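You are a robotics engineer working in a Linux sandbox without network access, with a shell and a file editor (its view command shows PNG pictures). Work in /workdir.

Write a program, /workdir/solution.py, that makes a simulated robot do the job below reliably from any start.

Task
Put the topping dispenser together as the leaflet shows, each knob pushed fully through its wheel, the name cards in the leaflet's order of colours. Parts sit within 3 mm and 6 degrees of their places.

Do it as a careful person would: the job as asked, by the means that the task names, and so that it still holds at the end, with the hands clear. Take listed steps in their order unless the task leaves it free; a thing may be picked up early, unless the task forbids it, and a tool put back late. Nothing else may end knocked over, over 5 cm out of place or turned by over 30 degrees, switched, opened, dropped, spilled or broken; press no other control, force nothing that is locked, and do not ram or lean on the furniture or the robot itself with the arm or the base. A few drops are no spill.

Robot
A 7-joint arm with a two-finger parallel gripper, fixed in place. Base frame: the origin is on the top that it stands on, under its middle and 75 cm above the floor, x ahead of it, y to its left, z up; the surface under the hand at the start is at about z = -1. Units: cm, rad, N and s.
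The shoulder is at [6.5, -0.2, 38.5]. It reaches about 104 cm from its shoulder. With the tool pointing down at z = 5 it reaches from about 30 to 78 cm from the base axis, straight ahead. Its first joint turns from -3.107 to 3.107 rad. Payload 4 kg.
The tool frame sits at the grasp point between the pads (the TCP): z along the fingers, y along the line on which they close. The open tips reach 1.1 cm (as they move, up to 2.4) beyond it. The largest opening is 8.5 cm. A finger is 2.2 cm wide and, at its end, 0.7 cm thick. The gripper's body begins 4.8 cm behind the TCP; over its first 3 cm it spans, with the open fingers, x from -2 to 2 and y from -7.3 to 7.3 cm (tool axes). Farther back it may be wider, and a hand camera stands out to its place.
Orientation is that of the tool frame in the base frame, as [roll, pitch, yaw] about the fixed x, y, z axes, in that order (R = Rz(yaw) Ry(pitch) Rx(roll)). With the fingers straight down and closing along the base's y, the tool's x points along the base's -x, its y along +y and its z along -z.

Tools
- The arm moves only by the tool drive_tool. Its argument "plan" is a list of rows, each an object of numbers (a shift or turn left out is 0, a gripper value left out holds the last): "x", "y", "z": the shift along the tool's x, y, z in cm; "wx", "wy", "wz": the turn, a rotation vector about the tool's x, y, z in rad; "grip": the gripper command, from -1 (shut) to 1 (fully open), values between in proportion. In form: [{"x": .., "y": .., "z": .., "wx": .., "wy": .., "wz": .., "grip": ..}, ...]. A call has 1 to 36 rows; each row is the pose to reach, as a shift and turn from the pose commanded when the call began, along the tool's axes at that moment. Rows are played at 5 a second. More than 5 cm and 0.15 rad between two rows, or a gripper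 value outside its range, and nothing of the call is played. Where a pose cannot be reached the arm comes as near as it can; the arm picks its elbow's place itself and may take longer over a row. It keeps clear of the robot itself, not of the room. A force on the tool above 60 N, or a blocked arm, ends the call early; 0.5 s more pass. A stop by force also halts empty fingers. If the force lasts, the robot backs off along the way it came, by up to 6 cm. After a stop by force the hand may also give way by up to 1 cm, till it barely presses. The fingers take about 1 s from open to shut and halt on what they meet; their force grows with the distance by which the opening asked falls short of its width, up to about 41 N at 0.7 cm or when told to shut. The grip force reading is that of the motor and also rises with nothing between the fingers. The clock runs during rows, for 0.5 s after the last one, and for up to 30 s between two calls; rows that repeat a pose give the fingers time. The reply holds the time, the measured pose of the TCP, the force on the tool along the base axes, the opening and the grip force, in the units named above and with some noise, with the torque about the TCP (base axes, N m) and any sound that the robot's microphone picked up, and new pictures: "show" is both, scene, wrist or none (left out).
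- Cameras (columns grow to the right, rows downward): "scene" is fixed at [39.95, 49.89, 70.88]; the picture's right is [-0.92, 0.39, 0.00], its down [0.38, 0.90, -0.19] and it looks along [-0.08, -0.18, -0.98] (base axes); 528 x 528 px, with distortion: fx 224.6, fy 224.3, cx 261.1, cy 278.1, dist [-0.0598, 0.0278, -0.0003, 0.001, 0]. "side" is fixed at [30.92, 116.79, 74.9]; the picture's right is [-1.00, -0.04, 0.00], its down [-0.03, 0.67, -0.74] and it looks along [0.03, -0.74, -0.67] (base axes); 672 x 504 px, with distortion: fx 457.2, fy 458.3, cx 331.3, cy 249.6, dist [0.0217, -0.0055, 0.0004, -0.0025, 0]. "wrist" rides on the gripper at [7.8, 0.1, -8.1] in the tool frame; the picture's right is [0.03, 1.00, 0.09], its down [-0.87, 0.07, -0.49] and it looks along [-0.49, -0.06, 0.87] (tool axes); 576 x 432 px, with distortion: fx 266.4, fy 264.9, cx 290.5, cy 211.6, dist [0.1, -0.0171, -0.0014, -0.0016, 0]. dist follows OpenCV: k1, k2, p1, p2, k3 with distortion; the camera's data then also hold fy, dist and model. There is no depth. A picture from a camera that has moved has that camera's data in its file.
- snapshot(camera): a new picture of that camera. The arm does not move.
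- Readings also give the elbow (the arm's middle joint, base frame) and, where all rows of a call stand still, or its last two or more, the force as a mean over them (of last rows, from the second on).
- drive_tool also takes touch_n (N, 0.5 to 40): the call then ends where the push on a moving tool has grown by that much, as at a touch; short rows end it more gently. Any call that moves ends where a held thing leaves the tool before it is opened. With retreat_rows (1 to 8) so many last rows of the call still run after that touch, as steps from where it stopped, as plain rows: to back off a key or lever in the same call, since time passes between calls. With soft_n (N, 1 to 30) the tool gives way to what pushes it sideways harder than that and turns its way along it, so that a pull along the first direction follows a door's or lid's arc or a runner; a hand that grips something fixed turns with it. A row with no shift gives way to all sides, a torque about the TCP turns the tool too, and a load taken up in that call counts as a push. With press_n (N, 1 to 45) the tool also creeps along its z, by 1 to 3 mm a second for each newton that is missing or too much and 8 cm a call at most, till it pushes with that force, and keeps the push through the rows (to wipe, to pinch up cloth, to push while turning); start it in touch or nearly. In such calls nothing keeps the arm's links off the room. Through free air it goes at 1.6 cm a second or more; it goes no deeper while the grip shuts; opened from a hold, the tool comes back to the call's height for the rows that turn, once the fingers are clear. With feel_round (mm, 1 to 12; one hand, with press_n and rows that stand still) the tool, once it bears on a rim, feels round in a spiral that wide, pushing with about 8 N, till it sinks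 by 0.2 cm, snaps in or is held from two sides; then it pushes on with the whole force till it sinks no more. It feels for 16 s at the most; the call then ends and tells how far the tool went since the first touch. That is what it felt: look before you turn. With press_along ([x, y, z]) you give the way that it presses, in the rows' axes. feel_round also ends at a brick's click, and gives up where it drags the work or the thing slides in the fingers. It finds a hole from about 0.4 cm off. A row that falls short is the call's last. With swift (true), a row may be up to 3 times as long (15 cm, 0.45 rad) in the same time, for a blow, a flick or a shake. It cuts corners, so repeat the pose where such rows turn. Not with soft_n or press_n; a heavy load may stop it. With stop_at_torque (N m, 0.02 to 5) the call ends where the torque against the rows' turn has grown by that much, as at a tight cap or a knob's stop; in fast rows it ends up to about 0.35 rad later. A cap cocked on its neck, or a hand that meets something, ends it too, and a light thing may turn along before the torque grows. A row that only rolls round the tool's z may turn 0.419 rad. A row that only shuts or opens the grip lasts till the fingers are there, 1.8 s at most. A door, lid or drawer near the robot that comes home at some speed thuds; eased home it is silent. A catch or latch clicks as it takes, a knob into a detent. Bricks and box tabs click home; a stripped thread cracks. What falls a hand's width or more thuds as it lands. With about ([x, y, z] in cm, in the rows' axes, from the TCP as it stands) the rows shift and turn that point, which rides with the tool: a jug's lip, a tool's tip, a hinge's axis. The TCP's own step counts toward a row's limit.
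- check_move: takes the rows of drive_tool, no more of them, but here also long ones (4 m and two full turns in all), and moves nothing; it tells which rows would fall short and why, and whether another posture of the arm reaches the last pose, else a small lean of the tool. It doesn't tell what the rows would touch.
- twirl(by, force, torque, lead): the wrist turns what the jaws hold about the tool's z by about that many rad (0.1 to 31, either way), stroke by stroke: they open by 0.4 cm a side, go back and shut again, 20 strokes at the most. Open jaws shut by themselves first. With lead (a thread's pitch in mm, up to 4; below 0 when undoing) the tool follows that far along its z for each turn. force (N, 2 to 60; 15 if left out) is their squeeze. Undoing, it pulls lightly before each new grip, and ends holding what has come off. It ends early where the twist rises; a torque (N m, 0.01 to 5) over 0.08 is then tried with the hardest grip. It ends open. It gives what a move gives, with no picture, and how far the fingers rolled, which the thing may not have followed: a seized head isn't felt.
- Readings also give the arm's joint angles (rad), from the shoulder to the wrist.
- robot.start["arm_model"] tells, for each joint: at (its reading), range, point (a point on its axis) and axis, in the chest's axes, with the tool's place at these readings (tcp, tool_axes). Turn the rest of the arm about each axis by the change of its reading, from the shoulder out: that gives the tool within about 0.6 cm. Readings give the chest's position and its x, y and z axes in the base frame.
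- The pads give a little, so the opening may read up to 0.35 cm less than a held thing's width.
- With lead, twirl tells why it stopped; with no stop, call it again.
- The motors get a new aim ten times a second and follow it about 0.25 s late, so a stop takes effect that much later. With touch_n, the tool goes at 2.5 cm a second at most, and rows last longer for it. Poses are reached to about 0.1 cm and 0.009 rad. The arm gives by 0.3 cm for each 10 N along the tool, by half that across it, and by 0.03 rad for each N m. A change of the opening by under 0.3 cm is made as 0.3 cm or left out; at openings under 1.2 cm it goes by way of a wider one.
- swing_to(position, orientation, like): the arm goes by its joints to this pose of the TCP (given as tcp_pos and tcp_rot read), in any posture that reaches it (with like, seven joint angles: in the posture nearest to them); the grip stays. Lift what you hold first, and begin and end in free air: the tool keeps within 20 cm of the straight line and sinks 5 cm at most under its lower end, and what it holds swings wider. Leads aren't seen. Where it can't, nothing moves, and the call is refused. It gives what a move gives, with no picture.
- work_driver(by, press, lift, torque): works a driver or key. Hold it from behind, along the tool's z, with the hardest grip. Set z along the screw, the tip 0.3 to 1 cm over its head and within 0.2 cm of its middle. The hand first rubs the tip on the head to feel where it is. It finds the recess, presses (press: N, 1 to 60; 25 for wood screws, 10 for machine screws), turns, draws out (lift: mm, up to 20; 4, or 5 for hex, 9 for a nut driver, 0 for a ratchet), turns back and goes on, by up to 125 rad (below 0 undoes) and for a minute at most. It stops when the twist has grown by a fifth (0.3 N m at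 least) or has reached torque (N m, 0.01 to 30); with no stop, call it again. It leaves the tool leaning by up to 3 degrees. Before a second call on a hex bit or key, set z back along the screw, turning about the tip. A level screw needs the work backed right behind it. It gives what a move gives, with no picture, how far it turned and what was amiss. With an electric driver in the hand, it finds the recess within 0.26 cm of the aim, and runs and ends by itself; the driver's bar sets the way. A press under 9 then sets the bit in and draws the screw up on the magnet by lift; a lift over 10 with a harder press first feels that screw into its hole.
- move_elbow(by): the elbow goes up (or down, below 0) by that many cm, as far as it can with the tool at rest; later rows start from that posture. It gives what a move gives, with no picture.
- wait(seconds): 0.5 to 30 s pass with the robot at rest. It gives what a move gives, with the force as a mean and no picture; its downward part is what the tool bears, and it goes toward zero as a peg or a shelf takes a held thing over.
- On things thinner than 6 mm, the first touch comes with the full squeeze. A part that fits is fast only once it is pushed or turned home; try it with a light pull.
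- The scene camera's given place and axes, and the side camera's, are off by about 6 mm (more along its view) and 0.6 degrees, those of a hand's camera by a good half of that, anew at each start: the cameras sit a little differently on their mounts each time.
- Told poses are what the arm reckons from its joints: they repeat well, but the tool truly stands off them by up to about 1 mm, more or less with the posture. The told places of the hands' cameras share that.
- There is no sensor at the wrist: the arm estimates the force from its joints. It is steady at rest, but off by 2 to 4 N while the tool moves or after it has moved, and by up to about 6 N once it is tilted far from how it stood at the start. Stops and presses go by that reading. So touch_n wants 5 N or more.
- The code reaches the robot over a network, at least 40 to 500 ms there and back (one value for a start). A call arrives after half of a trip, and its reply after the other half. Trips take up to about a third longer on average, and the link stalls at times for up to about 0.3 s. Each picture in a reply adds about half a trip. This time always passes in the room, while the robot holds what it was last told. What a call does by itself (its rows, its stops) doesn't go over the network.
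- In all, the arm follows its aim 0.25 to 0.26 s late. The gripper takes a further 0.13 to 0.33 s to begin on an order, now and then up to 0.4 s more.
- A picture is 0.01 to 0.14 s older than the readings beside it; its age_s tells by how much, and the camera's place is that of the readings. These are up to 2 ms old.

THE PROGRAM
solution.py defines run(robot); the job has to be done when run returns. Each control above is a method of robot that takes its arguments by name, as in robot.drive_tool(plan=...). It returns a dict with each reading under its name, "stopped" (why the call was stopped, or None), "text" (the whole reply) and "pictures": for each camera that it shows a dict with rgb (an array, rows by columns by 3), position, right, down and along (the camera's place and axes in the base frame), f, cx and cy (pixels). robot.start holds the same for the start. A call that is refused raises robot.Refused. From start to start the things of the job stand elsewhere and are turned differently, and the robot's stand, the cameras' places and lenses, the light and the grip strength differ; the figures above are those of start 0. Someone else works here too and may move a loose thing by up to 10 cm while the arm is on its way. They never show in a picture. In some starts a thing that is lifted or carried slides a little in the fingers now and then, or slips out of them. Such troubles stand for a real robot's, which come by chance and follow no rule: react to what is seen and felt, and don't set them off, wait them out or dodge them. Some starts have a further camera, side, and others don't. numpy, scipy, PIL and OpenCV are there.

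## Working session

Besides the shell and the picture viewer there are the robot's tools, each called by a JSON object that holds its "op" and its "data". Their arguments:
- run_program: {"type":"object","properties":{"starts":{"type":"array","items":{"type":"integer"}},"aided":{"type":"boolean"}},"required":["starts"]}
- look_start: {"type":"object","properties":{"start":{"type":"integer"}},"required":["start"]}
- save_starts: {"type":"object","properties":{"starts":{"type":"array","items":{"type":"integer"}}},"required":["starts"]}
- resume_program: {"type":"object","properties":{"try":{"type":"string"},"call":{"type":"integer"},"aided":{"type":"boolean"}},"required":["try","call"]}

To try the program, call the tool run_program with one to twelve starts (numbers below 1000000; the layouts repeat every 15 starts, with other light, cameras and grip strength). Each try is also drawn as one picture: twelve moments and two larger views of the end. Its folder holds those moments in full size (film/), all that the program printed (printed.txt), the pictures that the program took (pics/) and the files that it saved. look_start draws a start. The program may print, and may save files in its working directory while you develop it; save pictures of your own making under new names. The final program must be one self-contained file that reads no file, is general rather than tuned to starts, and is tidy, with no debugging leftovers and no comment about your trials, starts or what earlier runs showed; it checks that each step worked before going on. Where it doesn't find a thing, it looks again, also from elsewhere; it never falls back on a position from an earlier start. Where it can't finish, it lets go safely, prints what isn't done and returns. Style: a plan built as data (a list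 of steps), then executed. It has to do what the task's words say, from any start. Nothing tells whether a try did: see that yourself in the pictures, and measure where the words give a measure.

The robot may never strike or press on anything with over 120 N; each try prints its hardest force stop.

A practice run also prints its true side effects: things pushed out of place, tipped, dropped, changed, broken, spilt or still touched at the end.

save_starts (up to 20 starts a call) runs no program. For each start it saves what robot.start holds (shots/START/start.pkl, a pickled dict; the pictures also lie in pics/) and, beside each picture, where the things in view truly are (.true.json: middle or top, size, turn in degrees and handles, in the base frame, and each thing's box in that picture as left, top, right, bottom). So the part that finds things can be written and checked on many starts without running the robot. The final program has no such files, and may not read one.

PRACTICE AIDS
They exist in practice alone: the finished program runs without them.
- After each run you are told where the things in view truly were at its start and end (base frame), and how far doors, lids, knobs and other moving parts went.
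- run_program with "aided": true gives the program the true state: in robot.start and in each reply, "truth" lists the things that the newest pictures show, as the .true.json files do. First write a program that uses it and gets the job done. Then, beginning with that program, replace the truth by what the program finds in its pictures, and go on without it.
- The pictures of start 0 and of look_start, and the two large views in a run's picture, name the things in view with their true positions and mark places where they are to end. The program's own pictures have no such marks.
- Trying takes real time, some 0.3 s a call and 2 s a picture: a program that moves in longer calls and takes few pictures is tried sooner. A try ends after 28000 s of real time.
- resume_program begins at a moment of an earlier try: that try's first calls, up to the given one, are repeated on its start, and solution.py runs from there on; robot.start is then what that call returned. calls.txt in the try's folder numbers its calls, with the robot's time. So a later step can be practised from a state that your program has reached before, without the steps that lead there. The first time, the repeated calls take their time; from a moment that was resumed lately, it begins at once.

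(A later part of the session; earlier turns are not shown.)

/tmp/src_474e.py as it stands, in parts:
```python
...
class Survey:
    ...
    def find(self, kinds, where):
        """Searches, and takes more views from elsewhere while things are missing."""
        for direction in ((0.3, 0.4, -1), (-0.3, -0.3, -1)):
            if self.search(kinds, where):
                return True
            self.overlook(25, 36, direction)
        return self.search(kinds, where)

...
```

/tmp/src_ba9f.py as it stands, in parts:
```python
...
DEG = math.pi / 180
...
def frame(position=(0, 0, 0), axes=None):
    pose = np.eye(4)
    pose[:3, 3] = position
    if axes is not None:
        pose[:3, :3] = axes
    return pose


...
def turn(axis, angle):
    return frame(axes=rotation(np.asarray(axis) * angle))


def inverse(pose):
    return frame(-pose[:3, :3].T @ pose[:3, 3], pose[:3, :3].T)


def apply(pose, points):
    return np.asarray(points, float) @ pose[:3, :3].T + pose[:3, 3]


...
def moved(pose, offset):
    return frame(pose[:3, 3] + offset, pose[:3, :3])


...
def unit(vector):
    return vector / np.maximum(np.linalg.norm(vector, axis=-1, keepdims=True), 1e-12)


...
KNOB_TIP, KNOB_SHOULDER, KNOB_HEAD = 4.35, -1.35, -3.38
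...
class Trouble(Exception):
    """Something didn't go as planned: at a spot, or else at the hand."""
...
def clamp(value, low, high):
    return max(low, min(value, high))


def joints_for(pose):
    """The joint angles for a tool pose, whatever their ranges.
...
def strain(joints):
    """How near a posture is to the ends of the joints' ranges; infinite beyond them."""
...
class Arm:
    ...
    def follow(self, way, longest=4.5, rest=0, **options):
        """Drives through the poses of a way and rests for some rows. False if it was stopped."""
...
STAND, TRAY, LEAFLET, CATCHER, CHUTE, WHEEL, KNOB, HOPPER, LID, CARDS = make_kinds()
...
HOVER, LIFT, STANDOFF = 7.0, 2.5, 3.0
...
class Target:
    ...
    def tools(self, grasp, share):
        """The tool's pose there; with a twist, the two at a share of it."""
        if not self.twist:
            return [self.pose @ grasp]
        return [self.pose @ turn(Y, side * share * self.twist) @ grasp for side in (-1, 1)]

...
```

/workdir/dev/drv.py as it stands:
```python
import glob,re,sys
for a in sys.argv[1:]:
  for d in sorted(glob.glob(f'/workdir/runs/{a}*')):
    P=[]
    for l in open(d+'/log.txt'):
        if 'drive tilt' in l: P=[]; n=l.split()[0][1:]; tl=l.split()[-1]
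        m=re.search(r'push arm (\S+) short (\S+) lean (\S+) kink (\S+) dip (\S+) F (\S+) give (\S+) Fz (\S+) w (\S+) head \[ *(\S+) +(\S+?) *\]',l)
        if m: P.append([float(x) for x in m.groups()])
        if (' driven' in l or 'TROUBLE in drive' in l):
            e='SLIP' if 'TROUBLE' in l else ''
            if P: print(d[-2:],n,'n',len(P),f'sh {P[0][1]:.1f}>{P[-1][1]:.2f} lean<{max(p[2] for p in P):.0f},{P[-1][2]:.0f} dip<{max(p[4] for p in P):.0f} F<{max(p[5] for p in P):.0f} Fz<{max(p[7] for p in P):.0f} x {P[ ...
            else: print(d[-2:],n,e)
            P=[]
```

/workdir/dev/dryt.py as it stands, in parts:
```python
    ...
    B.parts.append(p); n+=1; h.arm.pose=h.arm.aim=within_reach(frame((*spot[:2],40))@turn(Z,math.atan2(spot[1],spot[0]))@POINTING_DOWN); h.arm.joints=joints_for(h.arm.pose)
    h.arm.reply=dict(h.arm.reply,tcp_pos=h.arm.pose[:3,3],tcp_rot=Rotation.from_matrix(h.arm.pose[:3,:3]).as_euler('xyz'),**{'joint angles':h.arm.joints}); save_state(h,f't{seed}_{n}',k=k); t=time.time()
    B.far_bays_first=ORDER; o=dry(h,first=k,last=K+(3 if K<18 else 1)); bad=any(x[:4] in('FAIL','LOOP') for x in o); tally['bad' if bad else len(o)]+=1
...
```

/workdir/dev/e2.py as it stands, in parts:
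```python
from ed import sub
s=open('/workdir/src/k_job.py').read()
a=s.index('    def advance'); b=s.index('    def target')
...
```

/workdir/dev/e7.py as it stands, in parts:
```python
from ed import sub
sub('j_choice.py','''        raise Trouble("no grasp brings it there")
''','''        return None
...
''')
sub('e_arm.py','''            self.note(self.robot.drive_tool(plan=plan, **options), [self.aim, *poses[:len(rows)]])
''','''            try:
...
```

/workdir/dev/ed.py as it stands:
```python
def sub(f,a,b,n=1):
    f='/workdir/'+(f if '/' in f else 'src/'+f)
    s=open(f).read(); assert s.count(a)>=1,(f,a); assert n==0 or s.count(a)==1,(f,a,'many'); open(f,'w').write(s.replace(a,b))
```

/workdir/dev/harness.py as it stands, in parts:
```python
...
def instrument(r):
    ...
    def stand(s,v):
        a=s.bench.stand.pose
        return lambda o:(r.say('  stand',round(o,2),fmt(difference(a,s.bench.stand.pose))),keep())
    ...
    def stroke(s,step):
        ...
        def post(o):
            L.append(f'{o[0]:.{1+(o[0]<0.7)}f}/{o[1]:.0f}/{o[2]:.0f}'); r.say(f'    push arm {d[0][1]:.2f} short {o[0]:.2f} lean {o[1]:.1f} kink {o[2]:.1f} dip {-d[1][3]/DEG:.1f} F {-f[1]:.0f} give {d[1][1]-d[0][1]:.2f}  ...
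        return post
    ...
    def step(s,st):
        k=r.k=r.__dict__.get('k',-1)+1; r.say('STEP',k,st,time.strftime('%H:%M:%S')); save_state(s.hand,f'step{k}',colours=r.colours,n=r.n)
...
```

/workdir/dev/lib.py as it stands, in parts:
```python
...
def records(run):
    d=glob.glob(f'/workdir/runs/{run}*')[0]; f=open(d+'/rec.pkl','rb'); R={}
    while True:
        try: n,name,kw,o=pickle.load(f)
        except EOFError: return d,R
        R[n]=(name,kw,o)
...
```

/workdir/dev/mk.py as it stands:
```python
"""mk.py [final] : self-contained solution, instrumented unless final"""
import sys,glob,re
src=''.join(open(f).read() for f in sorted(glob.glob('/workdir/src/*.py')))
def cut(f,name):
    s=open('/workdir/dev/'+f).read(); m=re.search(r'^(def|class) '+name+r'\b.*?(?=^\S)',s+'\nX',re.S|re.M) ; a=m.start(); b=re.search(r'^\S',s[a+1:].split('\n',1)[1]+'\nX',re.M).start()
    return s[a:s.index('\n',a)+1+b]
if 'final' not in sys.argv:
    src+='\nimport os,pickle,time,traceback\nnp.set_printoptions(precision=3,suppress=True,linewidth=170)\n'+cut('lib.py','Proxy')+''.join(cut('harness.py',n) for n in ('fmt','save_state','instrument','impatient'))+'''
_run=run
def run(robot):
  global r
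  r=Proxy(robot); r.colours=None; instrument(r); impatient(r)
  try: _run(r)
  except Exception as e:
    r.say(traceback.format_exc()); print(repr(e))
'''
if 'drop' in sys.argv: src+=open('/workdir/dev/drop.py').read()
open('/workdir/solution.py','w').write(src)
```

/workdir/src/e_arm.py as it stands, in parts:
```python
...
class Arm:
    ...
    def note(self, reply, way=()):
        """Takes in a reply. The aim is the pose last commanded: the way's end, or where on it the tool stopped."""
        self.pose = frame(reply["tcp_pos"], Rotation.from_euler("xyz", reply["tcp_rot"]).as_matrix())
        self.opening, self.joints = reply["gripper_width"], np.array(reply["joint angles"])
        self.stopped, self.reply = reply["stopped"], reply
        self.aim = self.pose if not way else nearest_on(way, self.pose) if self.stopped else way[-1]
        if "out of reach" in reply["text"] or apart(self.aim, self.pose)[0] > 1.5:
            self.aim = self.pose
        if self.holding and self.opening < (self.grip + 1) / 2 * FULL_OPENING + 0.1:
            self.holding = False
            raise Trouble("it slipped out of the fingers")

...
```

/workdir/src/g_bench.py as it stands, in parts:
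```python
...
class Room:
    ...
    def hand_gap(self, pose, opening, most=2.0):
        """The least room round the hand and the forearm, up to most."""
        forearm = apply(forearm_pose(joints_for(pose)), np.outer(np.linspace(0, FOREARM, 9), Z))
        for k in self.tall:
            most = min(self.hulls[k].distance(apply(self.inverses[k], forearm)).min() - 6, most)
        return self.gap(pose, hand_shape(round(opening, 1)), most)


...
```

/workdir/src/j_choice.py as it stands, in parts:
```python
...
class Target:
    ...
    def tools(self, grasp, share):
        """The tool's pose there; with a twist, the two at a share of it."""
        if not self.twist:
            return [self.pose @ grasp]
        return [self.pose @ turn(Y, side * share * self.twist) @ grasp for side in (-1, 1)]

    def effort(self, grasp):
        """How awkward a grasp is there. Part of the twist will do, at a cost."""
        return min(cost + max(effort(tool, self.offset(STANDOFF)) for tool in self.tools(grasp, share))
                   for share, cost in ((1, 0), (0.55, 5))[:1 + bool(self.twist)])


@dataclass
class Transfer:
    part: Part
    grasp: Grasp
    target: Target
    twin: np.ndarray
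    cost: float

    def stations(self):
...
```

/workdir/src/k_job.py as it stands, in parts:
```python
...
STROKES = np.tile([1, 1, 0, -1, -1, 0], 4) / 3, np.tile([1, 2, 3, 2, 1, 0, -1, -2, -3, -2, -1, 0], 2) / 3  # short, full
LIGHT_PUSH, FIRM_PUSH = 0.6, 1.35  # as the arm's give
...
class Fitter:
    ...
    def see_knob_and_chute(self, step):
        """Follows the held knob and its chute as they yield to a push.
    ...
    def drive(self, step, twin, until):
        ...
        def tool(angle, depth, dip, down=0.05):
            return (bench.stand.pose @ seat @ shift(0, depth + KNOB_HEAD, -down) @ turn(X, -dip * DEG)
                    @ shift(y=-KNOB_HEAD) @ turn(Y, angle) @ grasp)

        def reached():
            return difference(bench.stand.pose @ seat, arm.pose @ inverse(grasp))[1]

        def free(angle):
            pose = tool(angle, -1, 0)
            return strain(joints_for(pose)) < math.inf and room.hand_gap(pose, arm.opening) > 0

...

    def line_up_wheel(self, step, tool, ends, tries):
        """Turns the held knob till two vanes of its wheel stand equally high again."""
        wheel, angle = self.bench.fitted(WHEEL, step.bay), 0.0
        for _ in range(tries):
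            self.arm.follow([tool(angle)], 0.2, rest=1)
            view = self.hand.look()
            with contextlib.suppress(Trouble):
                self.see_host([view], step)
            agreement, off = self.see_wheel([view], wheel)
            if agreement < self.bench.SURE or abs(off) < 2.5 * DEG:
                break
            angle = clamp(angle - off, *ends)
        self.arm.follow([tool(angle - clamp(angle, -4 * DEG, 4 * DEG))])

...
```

```bash
cd /workdir; python dev/drv.py 049
```

```text
38 252 n 15 sh 5.1>1.00 lean<2,1 dip<1 F<7 Fz<2 x 1.95>1.84 z 1.27>0.99 
38 300 n 6 sh 0.9>0.03 lean<1,1 dip<3 F<8 Fz<6 x -0.01>-0.03 z 3.20>3.31 
38 338 n 18 sh 5.2>0.92 lean<2,1 dip<2 F<8 Fz<3 x 1.85>1.62 z 1.29>0.80 
38 393 n 6 sh 0.9>0.02 lean<1,1 dip<3 F<8 Fz<5 x -0.06>-0.13 z 3.23>3.35 
38 434 n 11 sh 5.1>2.53 lean<3,2 dip<3 F<8 Fz<6 x 1.86>1.82 z 1.25>0.42 
38 474 n 9 sh 2.5>0.96 lean<2,2 dip<1 F<8 Fz<3 x 1.86>1.65 z 1.36>1.21 
38 508 n 7 sh 0.9>0.03 lean<1,1 dip<3 F<9 Fz<5 x -0.02>-0.04 z 3.22>3.32 
46 253 n 16 sh 5.1>1.05 lean<1,1 dip<0 F<9 Fz<7 x 1.92>1.78 z 1.22>1.48 
46 303 n 9 sh 0.9>0.09 lean<2,2 dip<3 F<16 Fz<11 x 0.08>0.20 z 3.18>3.12 
46 351 n 15 sh 5.1>2.02 lean<0,0 dip<4 F<10 Fz<10 x 2.01>2.10 z 1.12>0.47 
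46 398 n 10 sh 1.9>0.05 lean<1,1 dip<3 F<15 Fz<9 x -0.01>0.03 z 3.19>3.50 
46 445 n 21 sh 5.1>0.95 lean<1,1 dip<3 F<11 Fz<9 x 1.96>2.02 z 1.31>0.73 
46 505 n 5 sh 0.8>0.05 lean<1,0 dip<3 F<12 Fz<6 x -0.08>-0.12 z 3.18>3.26 
50 345 n 27 sh 5.1>4.39 lean<4,3 dip<4 F<18 Fz<16 x 1.80>1.70 z 1.35>1.52 
50 418 n 19 sh 4.3>4.13 lean<5,3 dip<3 F<16 Fz<15 x 1.85>1.70 z 1.31>1.49 
50 474 n 14 sh 4.2>1.03 lean<2,2 dip<2 F<11 Fz<7 x 1.84>1.70 z 1.28>1.41 
50 520 n 12 sh 1.2>1.55 lean<-0,-3 dip<1 F<2 Fz<2 x -0.02>-0.08 z 3.12>3.25 
50 563 n 12 sh 1.2>1.45 lean<-0,-3 dip<2 F<1 Fz<1 x -0.06>-0.23 z 3.14>3.12 
50 606 n 12 sh 1.3>1.57 lean<-1,-3 dip<2 F<2 Fz<3 x 0.11>0.06 z 3.24>3.36 
50 649 n 12 sh 1.3>1.54 lean<-0,-3 dip<2 F<2 Fz<4 x 0.08>0.03 z 3.23>3.37 
50 692 n 12 sh 1.3>1.60 lean<-1,-3 dip<2 F<1 Fz<2 x 0.08>0.03 z 3.23>3.36 
50 735 n 12 sh 1.3>1.51 lean<-1,-3 dip<2 F<1 Fz<2 x -0.08>-0.17 z 3.15>3.27 
50 784 n 12 sh 1.3>1.50 lean<-1,-3 dip<2 F<3 Fz<2 x 0.04>-0.03 z 3.17>3.31 
50 827 n 12 sh 1.3>1.46 lean<-0,-4 dip<2 F<1 Fz<2 x -0.13>-0.16 z 3.15>3.28 
50 876 n 12 sh 1.3>1.56 lean<-0,-3 dip<2 F<2 Fz<3 x 0.03>-0.07 z 3.16>3.29 
54 275 n 15 sh 5.1>1.02 lean<3,1 dip<4 F<10 Fz<7 x 1.98>1.57 z 1.18>1.09 
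54 323 n 30 sh 1.1>0.10 lean<9,4 dip<7 F<24 Fz<39 x 0.04>-0.78 z 3.24>2.92 
56 374 n 18 sh 5.1>0.87 lean<2,2 dip<0 F<5 Fz<3 x 1.90>1.66 z 1.21>1.21 
56 428 n 6 sh 0.8>0.10 lean<1,1 dip<3 F<6 Fz<7 x 0.02>0.10 z 3.19>3.20 
56 470 n 18 sh 5.2>0.93 lean<2,2 dip<0 F<5 Fz<5 x 1.90>1.56 z 1.14>0.83 
56 526 n 6 sh 0.9>0.11 lean<1,1 dip<3 F<8 Fz<6 x -0.00>0.04 z 3.16>3.21 
56 568 n 19 sh 5.2>0.93 lean<2,1 dip<1 F<6 Fz<5 x 1.78>1.61 z 1.19>1.15 
56 628 n 6 sh 1.0>0.07 lean<2,1 dip<3 F<6 Fz<5 x 0.01>0.03 z 3.17>3.11 
61 372 n 19 sh 5.2>0.88 lean<4,3 dip<2 F<10 Fz<7 x 1.92>1.85 z 1.08>0.79 
61 428 n 6 sh 0.9>0.12 lean<1,1 dip<3 F<13 Fz<9 x -0.07>-0.16 z 3.11>3.12 
61 466 n 17 sh 5.1>0.84 lean<4,4 dip<6 F<10 Fz<8 x 1.89>1.60 z 1.27>0.86 
61 518 n 6 sh 0.9>0.12 lean<1,0 dip<3 F<12 Fz<8 x -0.06>-0.03 z 3.10>3.01 
61 555 n 17 sh 5.2>0.81 lean<3,2 dip<1 F<9 Fz<4 x 1.89>1.69 z 1.25>0.95 
61 609 n 6 sh 0.8>0.06 lean<1,1 dip<3 F<10 Fz<6 x 0.04>0.07 z 3.10>3.11 
62 258 n 17 sh 5.1>1.03 lean<3,2 dip<3 F<10 Fz<8 x 1.89>1.72 z 1.33>1.11 
62 311 n 13 sh 1.1>0.11 lean<3,3 dip<3 F<17 Fz<16 x -0.04>-0.29 z 3.21>3.29 
62 362 n 15 sh 5.0>0.81 lean<4,4 dip<6 F<10 Fz<12 x 1.91>1.57 z 1.35>0.97 
62 411 n 6 sh 0.8>0.08 lean<1,1 dip<3 F<13 Fz<7 x 0.12>0.17 z 3.15>3.10 
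62 448 n 19 sh 5.2>1.04 lean<3,2 dip<1 F<9 Fz<5 x 1.88>1.72 z 1.22>1.17 
62 502 n 6 sh 1.0>0.05 lean<1,1 dip<3 F<10 Fz<7 x -0.02>-0.03 z 3.14>3.19 
63 235 n 14 sh 5.0>0.88 lean<1,0 dip<0 F<8 Fz<3 x 2.03>1.82 z 1.33>1.28 
63 281 n 5 sh 0.8>0.07 lean<0,0 dip<3 F<11 Fz<11 x 0.06>0.08 z 3.17>3.23 
63 321 n 16 sh 5.1>0.98 lean<2,1 dip<0 F<8 Fz<3 x 1.90>1.71 z 1.30>1.21 
63 371 n 6 sh 1.0>0.08 lean<1,1 dip<3 F<11 Fz<6 x -0.01>0.07 z 3.16>3.17 
63 407 n 19 sh 5.2>0.83 lean<3,3 dip<3 F<9 Fz<3 x 1.99>1.78 z 1.25>1.10 
63 464 n 6 sh 0.8>0.02 lean<1,1 dip<3 F<10 Fz<4 x -0.00>-0.05 z 3.14>3.26 
```

```bash
cd /workdir; grep "push arm\|  stand" runs/049_start54/log.txt | awk '{n=$1; sub(/.*\[/,"",n); if (n+0>=323 && n+0<=372) print}' | sed 's/ [0-9]*s\]//; s/  */ /g; s/push arm//' | paste - - | sed 's/\t\[[0-9]*//; s/-0\.00/0/g; s/0\.00/0/g' | cut -c1-170; cd dev; python - <<'E'
from harness import *
d,R=records('049_start54')
for n in (326,334,336,338,340,364):
    P=R[n][1]['plan']; o=R[n][2]; print(n,[round(r['wy']/DEG) for r in P[:12]], o['joint angles'], o['text'][o['text'].find('out of'):][:150] if 'out of' in o['text'] else '')
E
cd ..; grep "push arm" runs/049_start62/log.txt | awk '{n=$1; sub(/.*\[/,"",n); if (n+0>=311 && n+0<=340) print}' | sed 's/ [0-9]*s\]//; s/  */ /g; s/push arm//' 
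```

```text
[325 stand 0.7 -0.04 0.03 0 / -0.0 -0.0 0.1  -1.06 short 1.08 lean 0.5 kink -0.0 dip 3.0 F 3 give 0.21 Fz 4 w 1.91 head [0.04 3.24]
[327 stand 0.77 -0.03 0.03 0 / 0.0 -0.0 0.0  -0.85 short 0.83 lean 0.6 kink 1.1 dip 3.0 F 6 give 0.35 Fz 6 w 1.91 head [0. 3.21]
[329 stand 0.8 0 -0.03 0 / 0.0 -0.0 -0.1  -0.58 short 0.57 lean 0.7 kink 1.1 dip 3.0 F 7 give 0.33 Fz 6 w 1.91 head [-0.01 3.18]
[331 stand 0.85 0.01 -0.03 0 / 0.0 0.0 -0.0  -0.30 short 0.33 lean 1.2 kink 1.3 dip 3.0 F 7 give 0.31 Fz 4 w 1.91 head [-0.06 3.15]
[333 stand 0.85 0.03 0.03 0 / -0.0 -0.0 -0.1  -0.11 short 0.23 lean 2.1 kink 1.2 dip 3.0 F 8 give 0.40 Fz 8 w 1.91 head [-0.1 3.12]
[335 stand 0.84 -0.02 0 0 / 0.0 -0.0 0.1  0 short 0.17 lean 2.3 kink 2.8 dip -0.8 F 10 give 0.52 Fz 7 w 1.91 head [-0.17 3.09]
[337 stand 0.84 -0.06 0.04 0 / -0.0 0.0 -0.1  0.12 short 0.19 lean 2.4 kink 2.6 dip -2.0 F 11 give 0.55 Fz 5 w 1.91 head [-0.23 3.05]
[339 stand 0.8 -0.08 0.10 0 / -0.0 0.0 -0.1  0.22 short 0.23 lean 2.5 kink 2.3 dip -2.0 F 11 give 0.59 Fz 5 w 1.91 head [-0.26 3.02]
[341 stand 0.72 -0.05 0.13 0 / -0.0 0.0 -0.1  0.39 short 0.21 lean 2.8 kink 2.0 dip -1.0 F 10 give 0.55 Fz 7 w 1.91 head [-0.3 2.98]
[343 stand 0.69 -0.03 0.01 0 / 0.0 -0.0 -0.1  0.53 short 0.23 lean 3.1 kink 2.1 dip -1.5 F 11 give 0.61 Fz 7 w 1.91 head [-0.33 2.96]
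[345 stand 0.7 -0.08 0.08 0 / 0.0 -0.0 -0.2  0.69 short 0.26 lean 4.0 kink 2.5 dip -0.9 F 11 give 0.62 Fz 10 w 1.91 head [-0.36 2.95]
[347 stand 0.7 -0.07 0.04 0 / 0.0 -0.0 -0.1  0.84 short 0.24 lean 4.8 kink 3.6 dip 0.3 F 15 give 0.66 Fz 16 w 1.91 head [-0.39 2.95]
[349 stand 0.7 -0.04 0.06 0 / -0.0 -0.0 -0.1  0.91 short 0.27 lean 5.1 kink 3.8 dip -0.1 F 16 give 0.77 Fz 18 w 1.91 head [-0.4 2.94]
[351 stand 0.7 -0.05 0.06 0 / 0.0 -0.0 -0.1  1.01 short 0.26 lean 5.7 kink 4.6 dip 1.1 F 14 give 0.73 Fz 20 w 1.91 head [-0.42 2.95]
[353 stand 0.7 -0.04 0.09 0 / -0.0 -0.0 -0.1  1.16 short 0.21 lean 5.7 kink 7.7 dip 1.5 F 15 give 0.71 Fz 21 w 1.91 head [-0.45 2.94]
[355 stand 0.69 0.02 0 0 / 0.0 0.0 -0.1  1.13 short 0.19 lean 4.9 kink 8.4 dip -1.6 F 18 give 0.92 Fz 17 w 1.91 head [-0.45 2.95]
[357 stand 0.68 -0.01 0.05 0 / 0.0 -0.0 -0.1  1.23 short 0.19 lean 5.0 kink 7.1 dip -2.0 F 16 give 0.86 Fz 18 w 1.91 head [-0.49 2.94]
[359 stand 0.66 -0.02 0.05 0 / -0.0 -0.0 -0.0  1.37 short 0.21 lean 5.4 kink 6.9 dip -2.0 F 16 give 0.82 Fz 18 w 1.91 head [-0.5 2.94]
[361 stand 0.69 -0.05 0.05 0 / -0.0 -0.0 -0.1  1.48 short 0.24 lean 6.2 kink 5.8 dip -1.6 F 18 give 0.88 Fz 22 w 1.91 head [-0.51 2.94]
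[363 stand 0.61 -0.07 0.09 0 / 0.0 -0.0 -0.0  1.63 short 0.25 lean 7.3 kink 6.2 dip 0.8 F 18 give 0.86 Fz 23 w 1.91 head [-0.53 2.95]
[365 stand 0.61 0 0.06 0 / 0.0 -0.0 -0.1  1.66 short 0.20 lean 6.3 kink 5.4 dip 3.2 F 19 give 0 Fz 29 w 1.87 head [-0.58 2.97]
[367 stand 0.82 0.01 -0.44 0 / 0.0 0.0 0.2  1.16 short 0.22 lean 7.1 kink 5.8 dip 2.6 F 10 give 0.59 Fz 6 w 1.94 head [-0.64 2.96]
[369 stand 0.73 -0.07 0.31 0 / -0.0 0.0 -0.3  1.35 short 0.23 lean 3.9 kink 4.1 dip -0.7 F 10 give 0.62 Fz 7 w 1.91 head [-0.61 3.01]
[371 stand 0.65 -0.05 0.21 0 / 0.0 -0.0 -0.1  1.81 short 0.23 lean 6.3 kink 4.5 dip 0.4 F 14 give 0.70 Fz 14 w 1.91 head [-0.62 3.01]
326 [-7, -15, -22, -15, -7, 0, 7, 15, 22, 15, 7, 0] [0.892, 0.663, 0.091, 2.244, 0.421, 0.7, 0.188] 
334 [-7, -7, 0, 7, 7, 0, -7, -7, 0, 7, 7, 0] [0.372, 0.777, -0.607, 2.21, 0.794, 0.976, -0.244] 
336 [-7, -7, 0, 7, 7, 0, -7, -7, 0, 7, 7, 0] [0.351, 0.787, -0.621, 2.197, 0.784, 0.988, -0.222] 
338 [-7, -7, 0, 7, 7, 0, -7, -7, 0, 7, 7, 0] [0.351, 0.785, -0.621, 2.203, 0.784, 0.981, -0.223] 
340 [-7, -7, 0, 7, 7, 0, -7, -7, 0, 7, 7, 0] [0.363, 0.777, -0.621, 2.218, 0.794, 0.969, -0.257] 
364 [-7, -15, -22, -15, -7, 0, 7, 15, 22, 15, 7, 0] [-0.044, 0.724, -1.025, 2.501, 1.161, 0.82, -0.618] out of reach, approached as far as the arm can: row 21 (row 21: joint 4 at its end (1 is at the shoulder); short by 0.2 cm and 0.052 rad)
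joints allow
[313  -0.97 short 1.06 lean 1.5 kink -0.3 dip 3.0 F 7 give 0.19 Fz 4 w 1.92 head [-0.04 3.21]
[315  -0.74 short 0.79 lean 1.3 kink -0.1 dip 3.0 F 9 give 0.31 Fz 6 w 1.92 head [-0.06 3.22]
[317  -0.42 short 0.47 lean 1.1 kink -0.4 dip 3.0 F 10 give 0.28 Fz 8 w 1.92 head [-0.07 3.23]
[319  -0.16 short 0.23 lean 1.7 kink 0.4 dip 3.0 F 9 give 0.33 Fz 8 w 1.92 head [-0.08 3.25]
[321  -0.04 short 0.14 lean 1.5 kink 2.9 dip -0.9 F 12 give 0.52 Fz 6 w 1.92 head [-0.08 3.29]
[323  0.02 short 0.13 lean 1.5 kink 3.2 dip -2.0 F 13 give 0.59 Fz 7 w 1.89 head [-0.09 3.31]
[325  0.12 short 0.14 lean 1.6 kink 3.3 dip -2.0 F 13 give 0.59 Fz 7 w 1.89 head [-0.1 3.32]
[327  0.24 short 0.14 lean 1.7 kink 3.0 dip -2.0 F 13 give 0.60 Fz 10 w 1.89 head [-0.12 3.34]
[329  0.38 short 0.14 lean 1.9 kink 2.9 dip -2.0 F 14 give 0.61 Fz 10 w 1.89 head [-0.15 3.34]
[331  0.50 short 0.16 lean 2.6 kink 3.3 dip -2.0 F 16 give 0.65 Fz 9 w 1.89 head [-0.19 3.33]
[333  0.58 short 0.14 lean 2.9 kink 4.6 dip -2.0 F 14 give 0.73 Fz 12 w 1.89 head [-0.26 3.3 ]
[335  0.73 short 0.16 lean 3.4 kink 3.8 dip -2.0 F 15 give 0.69 Fz 13 w 1.89 head [-0.28 3.31]
[337  0.81 short 0.11 lean 3.2 kink 5.2 dip -2.0 F 17 give 0.80 Fz 16 w 1.89 head [-0.29 3.29]
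```

```bash
cd /workdir/dev; cat ed.py; python - <<'E'
from ed import sub
import re
s=open('/workdir/src/k_job.py').read()
a=s.index('        def free(angle):'); b=s.index('    def line_up_wheel')
new='''        def clear(angle):
            return room.hand_gap(tool(angle, -1, 0), arm.opening) > 0

        def twist_ends(depth, dip):
            within = [angle for angle in roomy if strain(joints_for(tool(angle, depth, dip))) < math.inf] or [0]
            return min(within), max(within)

        arm, bench, room, knob = self.arm, self.bench, self.bench.room(), self.hand.held
        seat, grasp = inverse(bench.stand.pose) @ bench.seat(KNOB, step.bay), twin @ inverse(knob.pose)
        roomy = [0] + [angle for side in (-1, 1)
                       for angle in itertools.takewhile(clear, np.linspace(0, side * KNOB.twist, 12)[1:])]
        short, least, push, stalls = -reached(), math.inf, LIGHT_PUSH, 0
        give = dip = sag = bearing = 0.0
        for _ in range(50):
            before, depth, strokes = short, reached(), STROKES[int(short > 0.3 or stalls % 2)]
            rocked = max(depth + short - 0.7, 0)
            gives = np.linspace(give, clamp(give + push - 0.25, 0.35, push - rocked), len(strokes))
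            slope = np.interp(min(short, least), (0.2, 0.33), (-2, sag + (0.5 if until else 3)))
            ends, dips = twist_ends(depth + gives[-1], slope), np.linspace(dip, slope, len(strokes))
            angles = np.interp(strokes, (-1, 0, 1), (ends[0], clamp(0, *ends), ends[1]))
            arm.follow(map(tool, angles, depth + gives, dips, bearing + 0.4 * np.maximum(gives, 0)), rest=1)
            give, dip, balked = max(depth + gives[-1] - reached(), 0), slope, arm.stopped or arm.fell_short
            short, lean, kink = self.see_knob_and_chute(step)
            head = apply(knob.pose, KNOB_HEAD * Y)
            if until:
                grasp = grasp @ frame((apply(inverse(grasp), KNOB_HEAD * Y) - head) * (1, 0, 1))
            least, stalls = (short, 0) if max(short, 0) < least - 0.06 else (least, stalls + 1)
            home = stalls and give > 0.4 and min(short, least) < min(0.1 + 0.06 * stalls, 0.3)
            if home or balked or stalls == 11 or short < (3 if head[2] < 0.5 else until - 0.05):
                break
            sag, bearing = clamp(sag + 0.5 * (kink - 2.5), 0, 5), 0.05 + clamp(0.1 * (lean - 1.5), 0, 0.3)
            if gives[-1] > push - 0.1 and short > 0.3:
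                push = clamp(push + 0.7 * (0.2 - max(before - short, 0)), LIGHT_PUSH, FIRM_PUSH)
            give = -0.1 if stalls in (3, 7) else min(give, 0.2) if lean > 5 else give
        if short > 4.75:
            arm.follow([tool(0, reached() - 0.3, 0, 0), tool(0, -7, 0, 0)], 0.2, rest=1)
            raise Trouble("its tip didn't go into the wheel")
        relaxed = functools.partial(tool, depth=min(reached(), 0.3 - short) + (0 if until else 0.1), dip=min(dip, 1))
        self.line_up_wheel(step, relaxed, ends, 0 if until else 4)

'''
open('/workdir/src/k_job.py','w').write(s[:a]+new+s[b:])
sub('e_arm','''        self.stopped, self.reply = reply["stopped"], reply
''','''        self.stopped, self.fell_short, self.reply = reply["stopped"], "out of reach" in reply["text"], reply
''')
sub('e_arm','''if "out of reach" in reply["text"] or apart''','''if self.fell_short or apart''')
sub('j_choice','''        """The tool's pose there; with a twist, the two at a share of it."""
        if not self.twist:
            return [self.pose @ grasp]
        return [self.pose @ turn(Y, side * share * self.twist) @ grasp for side in (-1, 1)]

    def effort(self, grasp):
        """How awkward a grasp is there. Part of the twist will do, at a cost."""
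        return min(cost + max(effort(tool, self.offset(STANDOFF)) for tool in self.tools(grasp, share))
                   for share, cost in ((1, 0), (0.55, 5))[:1 + bool(self.twist)])
''','''        """The tool's pose there; with a twist, the two at a share of it."""
        if not self.twist:
            return [self.pose @ grasp]
        return [self.pose @ turn(Y, side * share * self.twist) @ grasp for side in (-1, 1)]

    def effort(self, grasp):
        """How awkward a grasp is there. Part of a twist will do at a cost, and so will no reach to spare for it."""
        def twisting(tool):
            cost = effort(tool, offset)
            return cost + 3 * (cost < math.inf and strain(joints_for(moved(tool, -3.5 * unit(offset)))) == math.inf)

        offset = self.offset(STANDOFF)
        if not self.twist:
            return effort(self.pose @ grasp, offset)
        midway = twisting(self.pose @ grasp)
        if midway == math.inf:
            return midway
        return min(cost + max(midway, *map(twisting, self.tools(grasp, share))) for share, cost in ((1, 0), (0.55, 5)))
''')
E
grep -n "def seated" -A10 ../src/g_bench.py; cat dryk.py | head -40
```

```text
def sub(f,a,b,n=1):
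    f='/workdir/'+(f if '/' in f else 'src/'+f)
    s=open(f).read(); assert s.count(a)>=1,(f,a); assert n==0 or s.count(a)==1,(f,a,'many'); open(f,'w').write(s.replace(a,b))
127:    def seated(self, part):
128-        off = self.off_seat(part)
129-        leaning = np.linalg.norm(off[3:] * (1, part.kind not in (WHEEL, KNOB), 1))
130-        return off[:3] @ part.kind.outward < 0.24 and np.linalg.norm(off[:3]) < 0.35 and leaning < 4.5 * DEG
131-
132-    def reseat(self, part, off=(0,) * 6):
133-        """Takes a fitted part to be off its seat by a shift and turn."""
134-        part.pose = inverse(self.stand.pose) @ nudged(self.seat(part.kind, part.bay), off)
135-
136-    def snug(self, part):
137-        """Brings the pose of a part that sits in its place within the play that it has there."""
from dry import *
seen=set()
for f in sorted(glob.glob('/workdir/runs/0[34]*/mine/step0.pkl'))[::-1]:
    run=f.split('/')[3]; s=int(run.split('start')[1])%15
    if s in seen or run=='042_start51': continue
    seen.add(s); h,S=load_state(f); o=dry(h,last=8); o+=dry(h,verbose=True,first=8,last=11); B=h.bench; F=Fitter(h); L=[]
    for bay in BAYS:
        k=B.fitted(KNOB,bay)
        if not k: continue
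        B.reseat(k,(0,-1,-0.1,4*DEG,0,0)); F.release(k); t=Chooser(B.without([B.host(KNOB,bay)]),[k],KNOB.last_grasps).transfer(F.target(Step(KNOB,bay))); L.append(t and round(t.cost,1)); B.parts.remove(k); B.add(k,bay)
    print(run,s,*o,*L,flush=True)Traceback (most recent call last):
  File "<stdin>", line 47, in <module>
  File "/workdir/dev/ed.py", line 3, in sub
    s=open(f).read(); assert s.count(a)>=1,(f,a); assert n==0 or s.count(a)==1,(f,a,'many'); open(f,'w').write(s.replace(a,b))
      ~~~~^^^
FileNotFoundError: [Errno 2] No such file or directory: '/workdir/src/e_arm'
```

```bash
cd /workdir/dev; python - <<'E'
from ed import sub
sub('e_arm.py','''        self.stopped, self.reply = reply["stopped"], reply
''','''        self.stopped, self.fell_short, self.reply = reply["stopped"], "out of reach" in reply["text"], reply
''')
sub('e_arm.py','''if "out of reach" in reply["text"] or apart''','''if self.fell_short or apart''')
sub('j_choice.py','''        """How awkward a grasp is there. Part of the twist will do, at a cost."""
        return min(cost + max(effort(tool, self.offset(STANDOFF)) for tool in self.tools(grasp, share))
                   for share, cost in ((1, 0), (0.55, 5))[:1 + bool(self.twist)])
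''','''        """How awkward a grasp is there. Only part of a twist, or no reach to spare for its push, costs more."""
        def twisting(tool):
            cost = effort(tool, offset)
            return cost + 3 * (cost < math.inf and strain(joints_for(moved(tool, -3.5 * unit(offset)))) == math.inf)

        offset = self.offset(STANDOFF)
        midway = twisting(self.pose @ grasp) if self.twist else effort(self.pose @ grasp, offset)
        if not self.twist or midway == math.inf:
            return midway
        return min(cost + max(midway, *map(twisting, self.tools(grasp, share))) for share, cost in ((1, 0), (0.55, 5)))
''')
E
cat dry.py; sed -i 's/L.append(t and round(t.cost,1))/L.append(t and (round(t.cost,1),round(tilt(t.target.pose@t.twin@t.grasp.pose)\/DEG)))/' dryk.py; time python dryk.py
```

```text
"""dry run of the choices"""
from harness import *
def dry(h,colours=('orange','purple','teal'),verbose=False,first=0,last=99):
    B=h.bench; F=Fitter(h); out=[]; arm=h.arm
    def goto(p): h.route(p); arm.pose=arm.aim=p; arm.joints=joints_for(p)
    def at(p): arm.pose=arm.aim=p; arm.joints=joints_for(p)
    def take(t):
        tool=t.part.place@t.grasp.pose; arm.opening=t.grasp.opening; goto(backed(tool)); B.parts.remove(t.part); t.part.pose=inverse(t.grasp.pose); h.held=t.part; arm.opening=t.grasp.width; at(moved(tool,LIFT*Z))
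        if verbose: out.append(f'{t.part.kind.name[:4]}{t.cost:.1f}')
    def put(pose,bay=None):
        p=h.held; tool=pose@inverse(p.pose); h.held=None; p.pose=pose; p.on=None; B.add(p,bay); at(backed(tool))
    def lay(pose): out.append('lay-'+h.held.kind.name); goto(moved(pose@inverse(h.held.pose),3*Z)); put(pose)
    F.take,F.lay_down=take,lay; F.bring=lambda st,tw,g:(goto(F.tool_for(st,tw,STANDOFF)),put(B.seat(st.kind,st.bay)@tw,st.bay)); F.insert=F.work_in=F.push_home=lambda *a:None; F.let_go=lambda *a:None; F.inspect=lambda *a:True; F.see_stand=h.look_at=lambda *a:None
    for st in make_plan(colours,B.far_bays_first)[first:last]:
        try:
            for _ in range(6):
                if F.advance(st): break
            else: out.append(f'LOOP {st}')
        except Trouble as t: out.append(f'FAIL {st} {t} {[p.middle[:2].round().tolist() for p in B.loose(st.kind)]}'); return out
    return out
if __name__=='__main__':
    for run in sys.argv[1:]:
        h,S=load_state(f'/workdir/runs/{run}/mine/step0.pkl'); t=time.time(); print(run,h.bench.stand.pose[:2,3].round(),round(heading(h.bench.stand.pose)/DEG),*dry(h,verbose=True),f'{time.time()-t:.0f}s',flush=True)
049_start63 3 knob4.9 knob4.2 knob5.5 (np.float64(4.0), 20) (np.float64(3.2), 20) (np.float64(1.2), 0)
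049_start62 2 knob7.9 knob2.5 knob2.2 (np.float64(4.0), 20) (np.float64(1.5), 10) (np.float64(1.0), 0)
049_start61 1 knob4.9 knob2.5 knob2.0 (np.float64(3.8), 20) (np.float64(1.5), 10) (np.float64(1.1), 0)
049_start56 11 knob1.9 knob3.3 knob5.1 (np.float64(0.7), 0) (np.float64(0.9), 0) (np.float64(1.0), 0)
049_start54 9 lay-lid knob0.5 lay-knob knob11.0 knob6.7 knob2.8 (np.float64(6.0), 30) (np.float64(3.2), 20) (np.float64(1.5), 10)
049_start50 5 knob10.7 knob4.5 knob2.9 (np.float64(6.0), 30) (np.float64(3.2), 20) (np.float64(1.5), 10)
049_start38 8 lay-wheel knob1.8 knob2.2 knob6.8 (np.float64(0.8), 0) (np.float64(1.0), 0) (np.float64(1.1), 0)
046_start60 0 lay-lid lay-wheel knob1.9 knob3.4 knob3.2 (np.float64(1.1), 0) (np.float64(1.1), 0) (np.float64(1.0), 0)
046_start59 14 lay-chute knob4.9 knob4.8 knob5.6 (np.float64(4.0), 20) (np.float64(3.2), 20) (np.float64(1.2), 0)
046_start58 13 knob1.8 knob2.3 knob2.4 (np.float64(0.8), 0) (np.float64(1.0), 0) (np.float64(1.1), 0)
046_start57 12 lay-lid lay-wheel knob9.8 knob4.8 knob4.0 (np.float64(4.1), 20) (np.float64(1.5), 10) (np.float64(1.1), 0)
044_start55 10 knob1.8 knob2.1 knob7.9 (np.float64(0.6), 0) (np.float64(0.9), 0) (np.float64(1.0), 0)
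044_start52 7 knob3.7 knob2.1 knob2.1 (np.float64(1.5), 10) (np.float64(1.2), 0) (np.float64(1.0), 0)Traceback (most recent call last):
  File "/workdir/dev/dryk.py", line 6, in <module>
    seen.add(s); h,S=load_state(f); o=dry(h,last=8); o+=dry(h,verbose=True,first=8,last=11); B=h.bench; F=Fitter(h); L=[]
                                                        ~~~^^^^^^^^^^^^^^^^^^^^^^^^^^^^^^^^
  File "/workdir/dev/dry.py", line 17, in dry
    if F.advance(st): break
       ~~~~~~~~~^^^^
  File "/tmp/src_6b76.py", line 2032, in advance
    self.fetch(step)
    ~~~~~~~~~~^^^^^^
  File "/tmp/src_6b76.py", line 2063, in fetch
    loose, target = self.bench.loose(step.kind), self.target(step)
                                                 ~~~~~~~~~~~^^^^^^
  File "/tmp/src_6b76.py", line 2108, in target
    seat = self.bench.seat(step.kind, step.bay)
  File "/tmp/src_6b76.py", line 1234, in seat
    return self.host(kind, bay).place @ shift(bay * PITCH if kind.host is STAND else 0) @ frame(kind.seat)
           ^^^^^^^^^^^^^^^^^^^^^^^^^^
AttributeError: 'NoneType' object has no attribute 'place'

real	0m48.635s
user	0m48.521s
sys	0m0.052s
```

```bash
cd /workdir; cp -r src /tmp/src_bak14; python dev/mk.py; python -c "import ast;ast.parse(open('solution.py').read())"; python -m pyflakes solution.py 2>&1 | head
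```

```text
python3.13: No module named pyflakes
```

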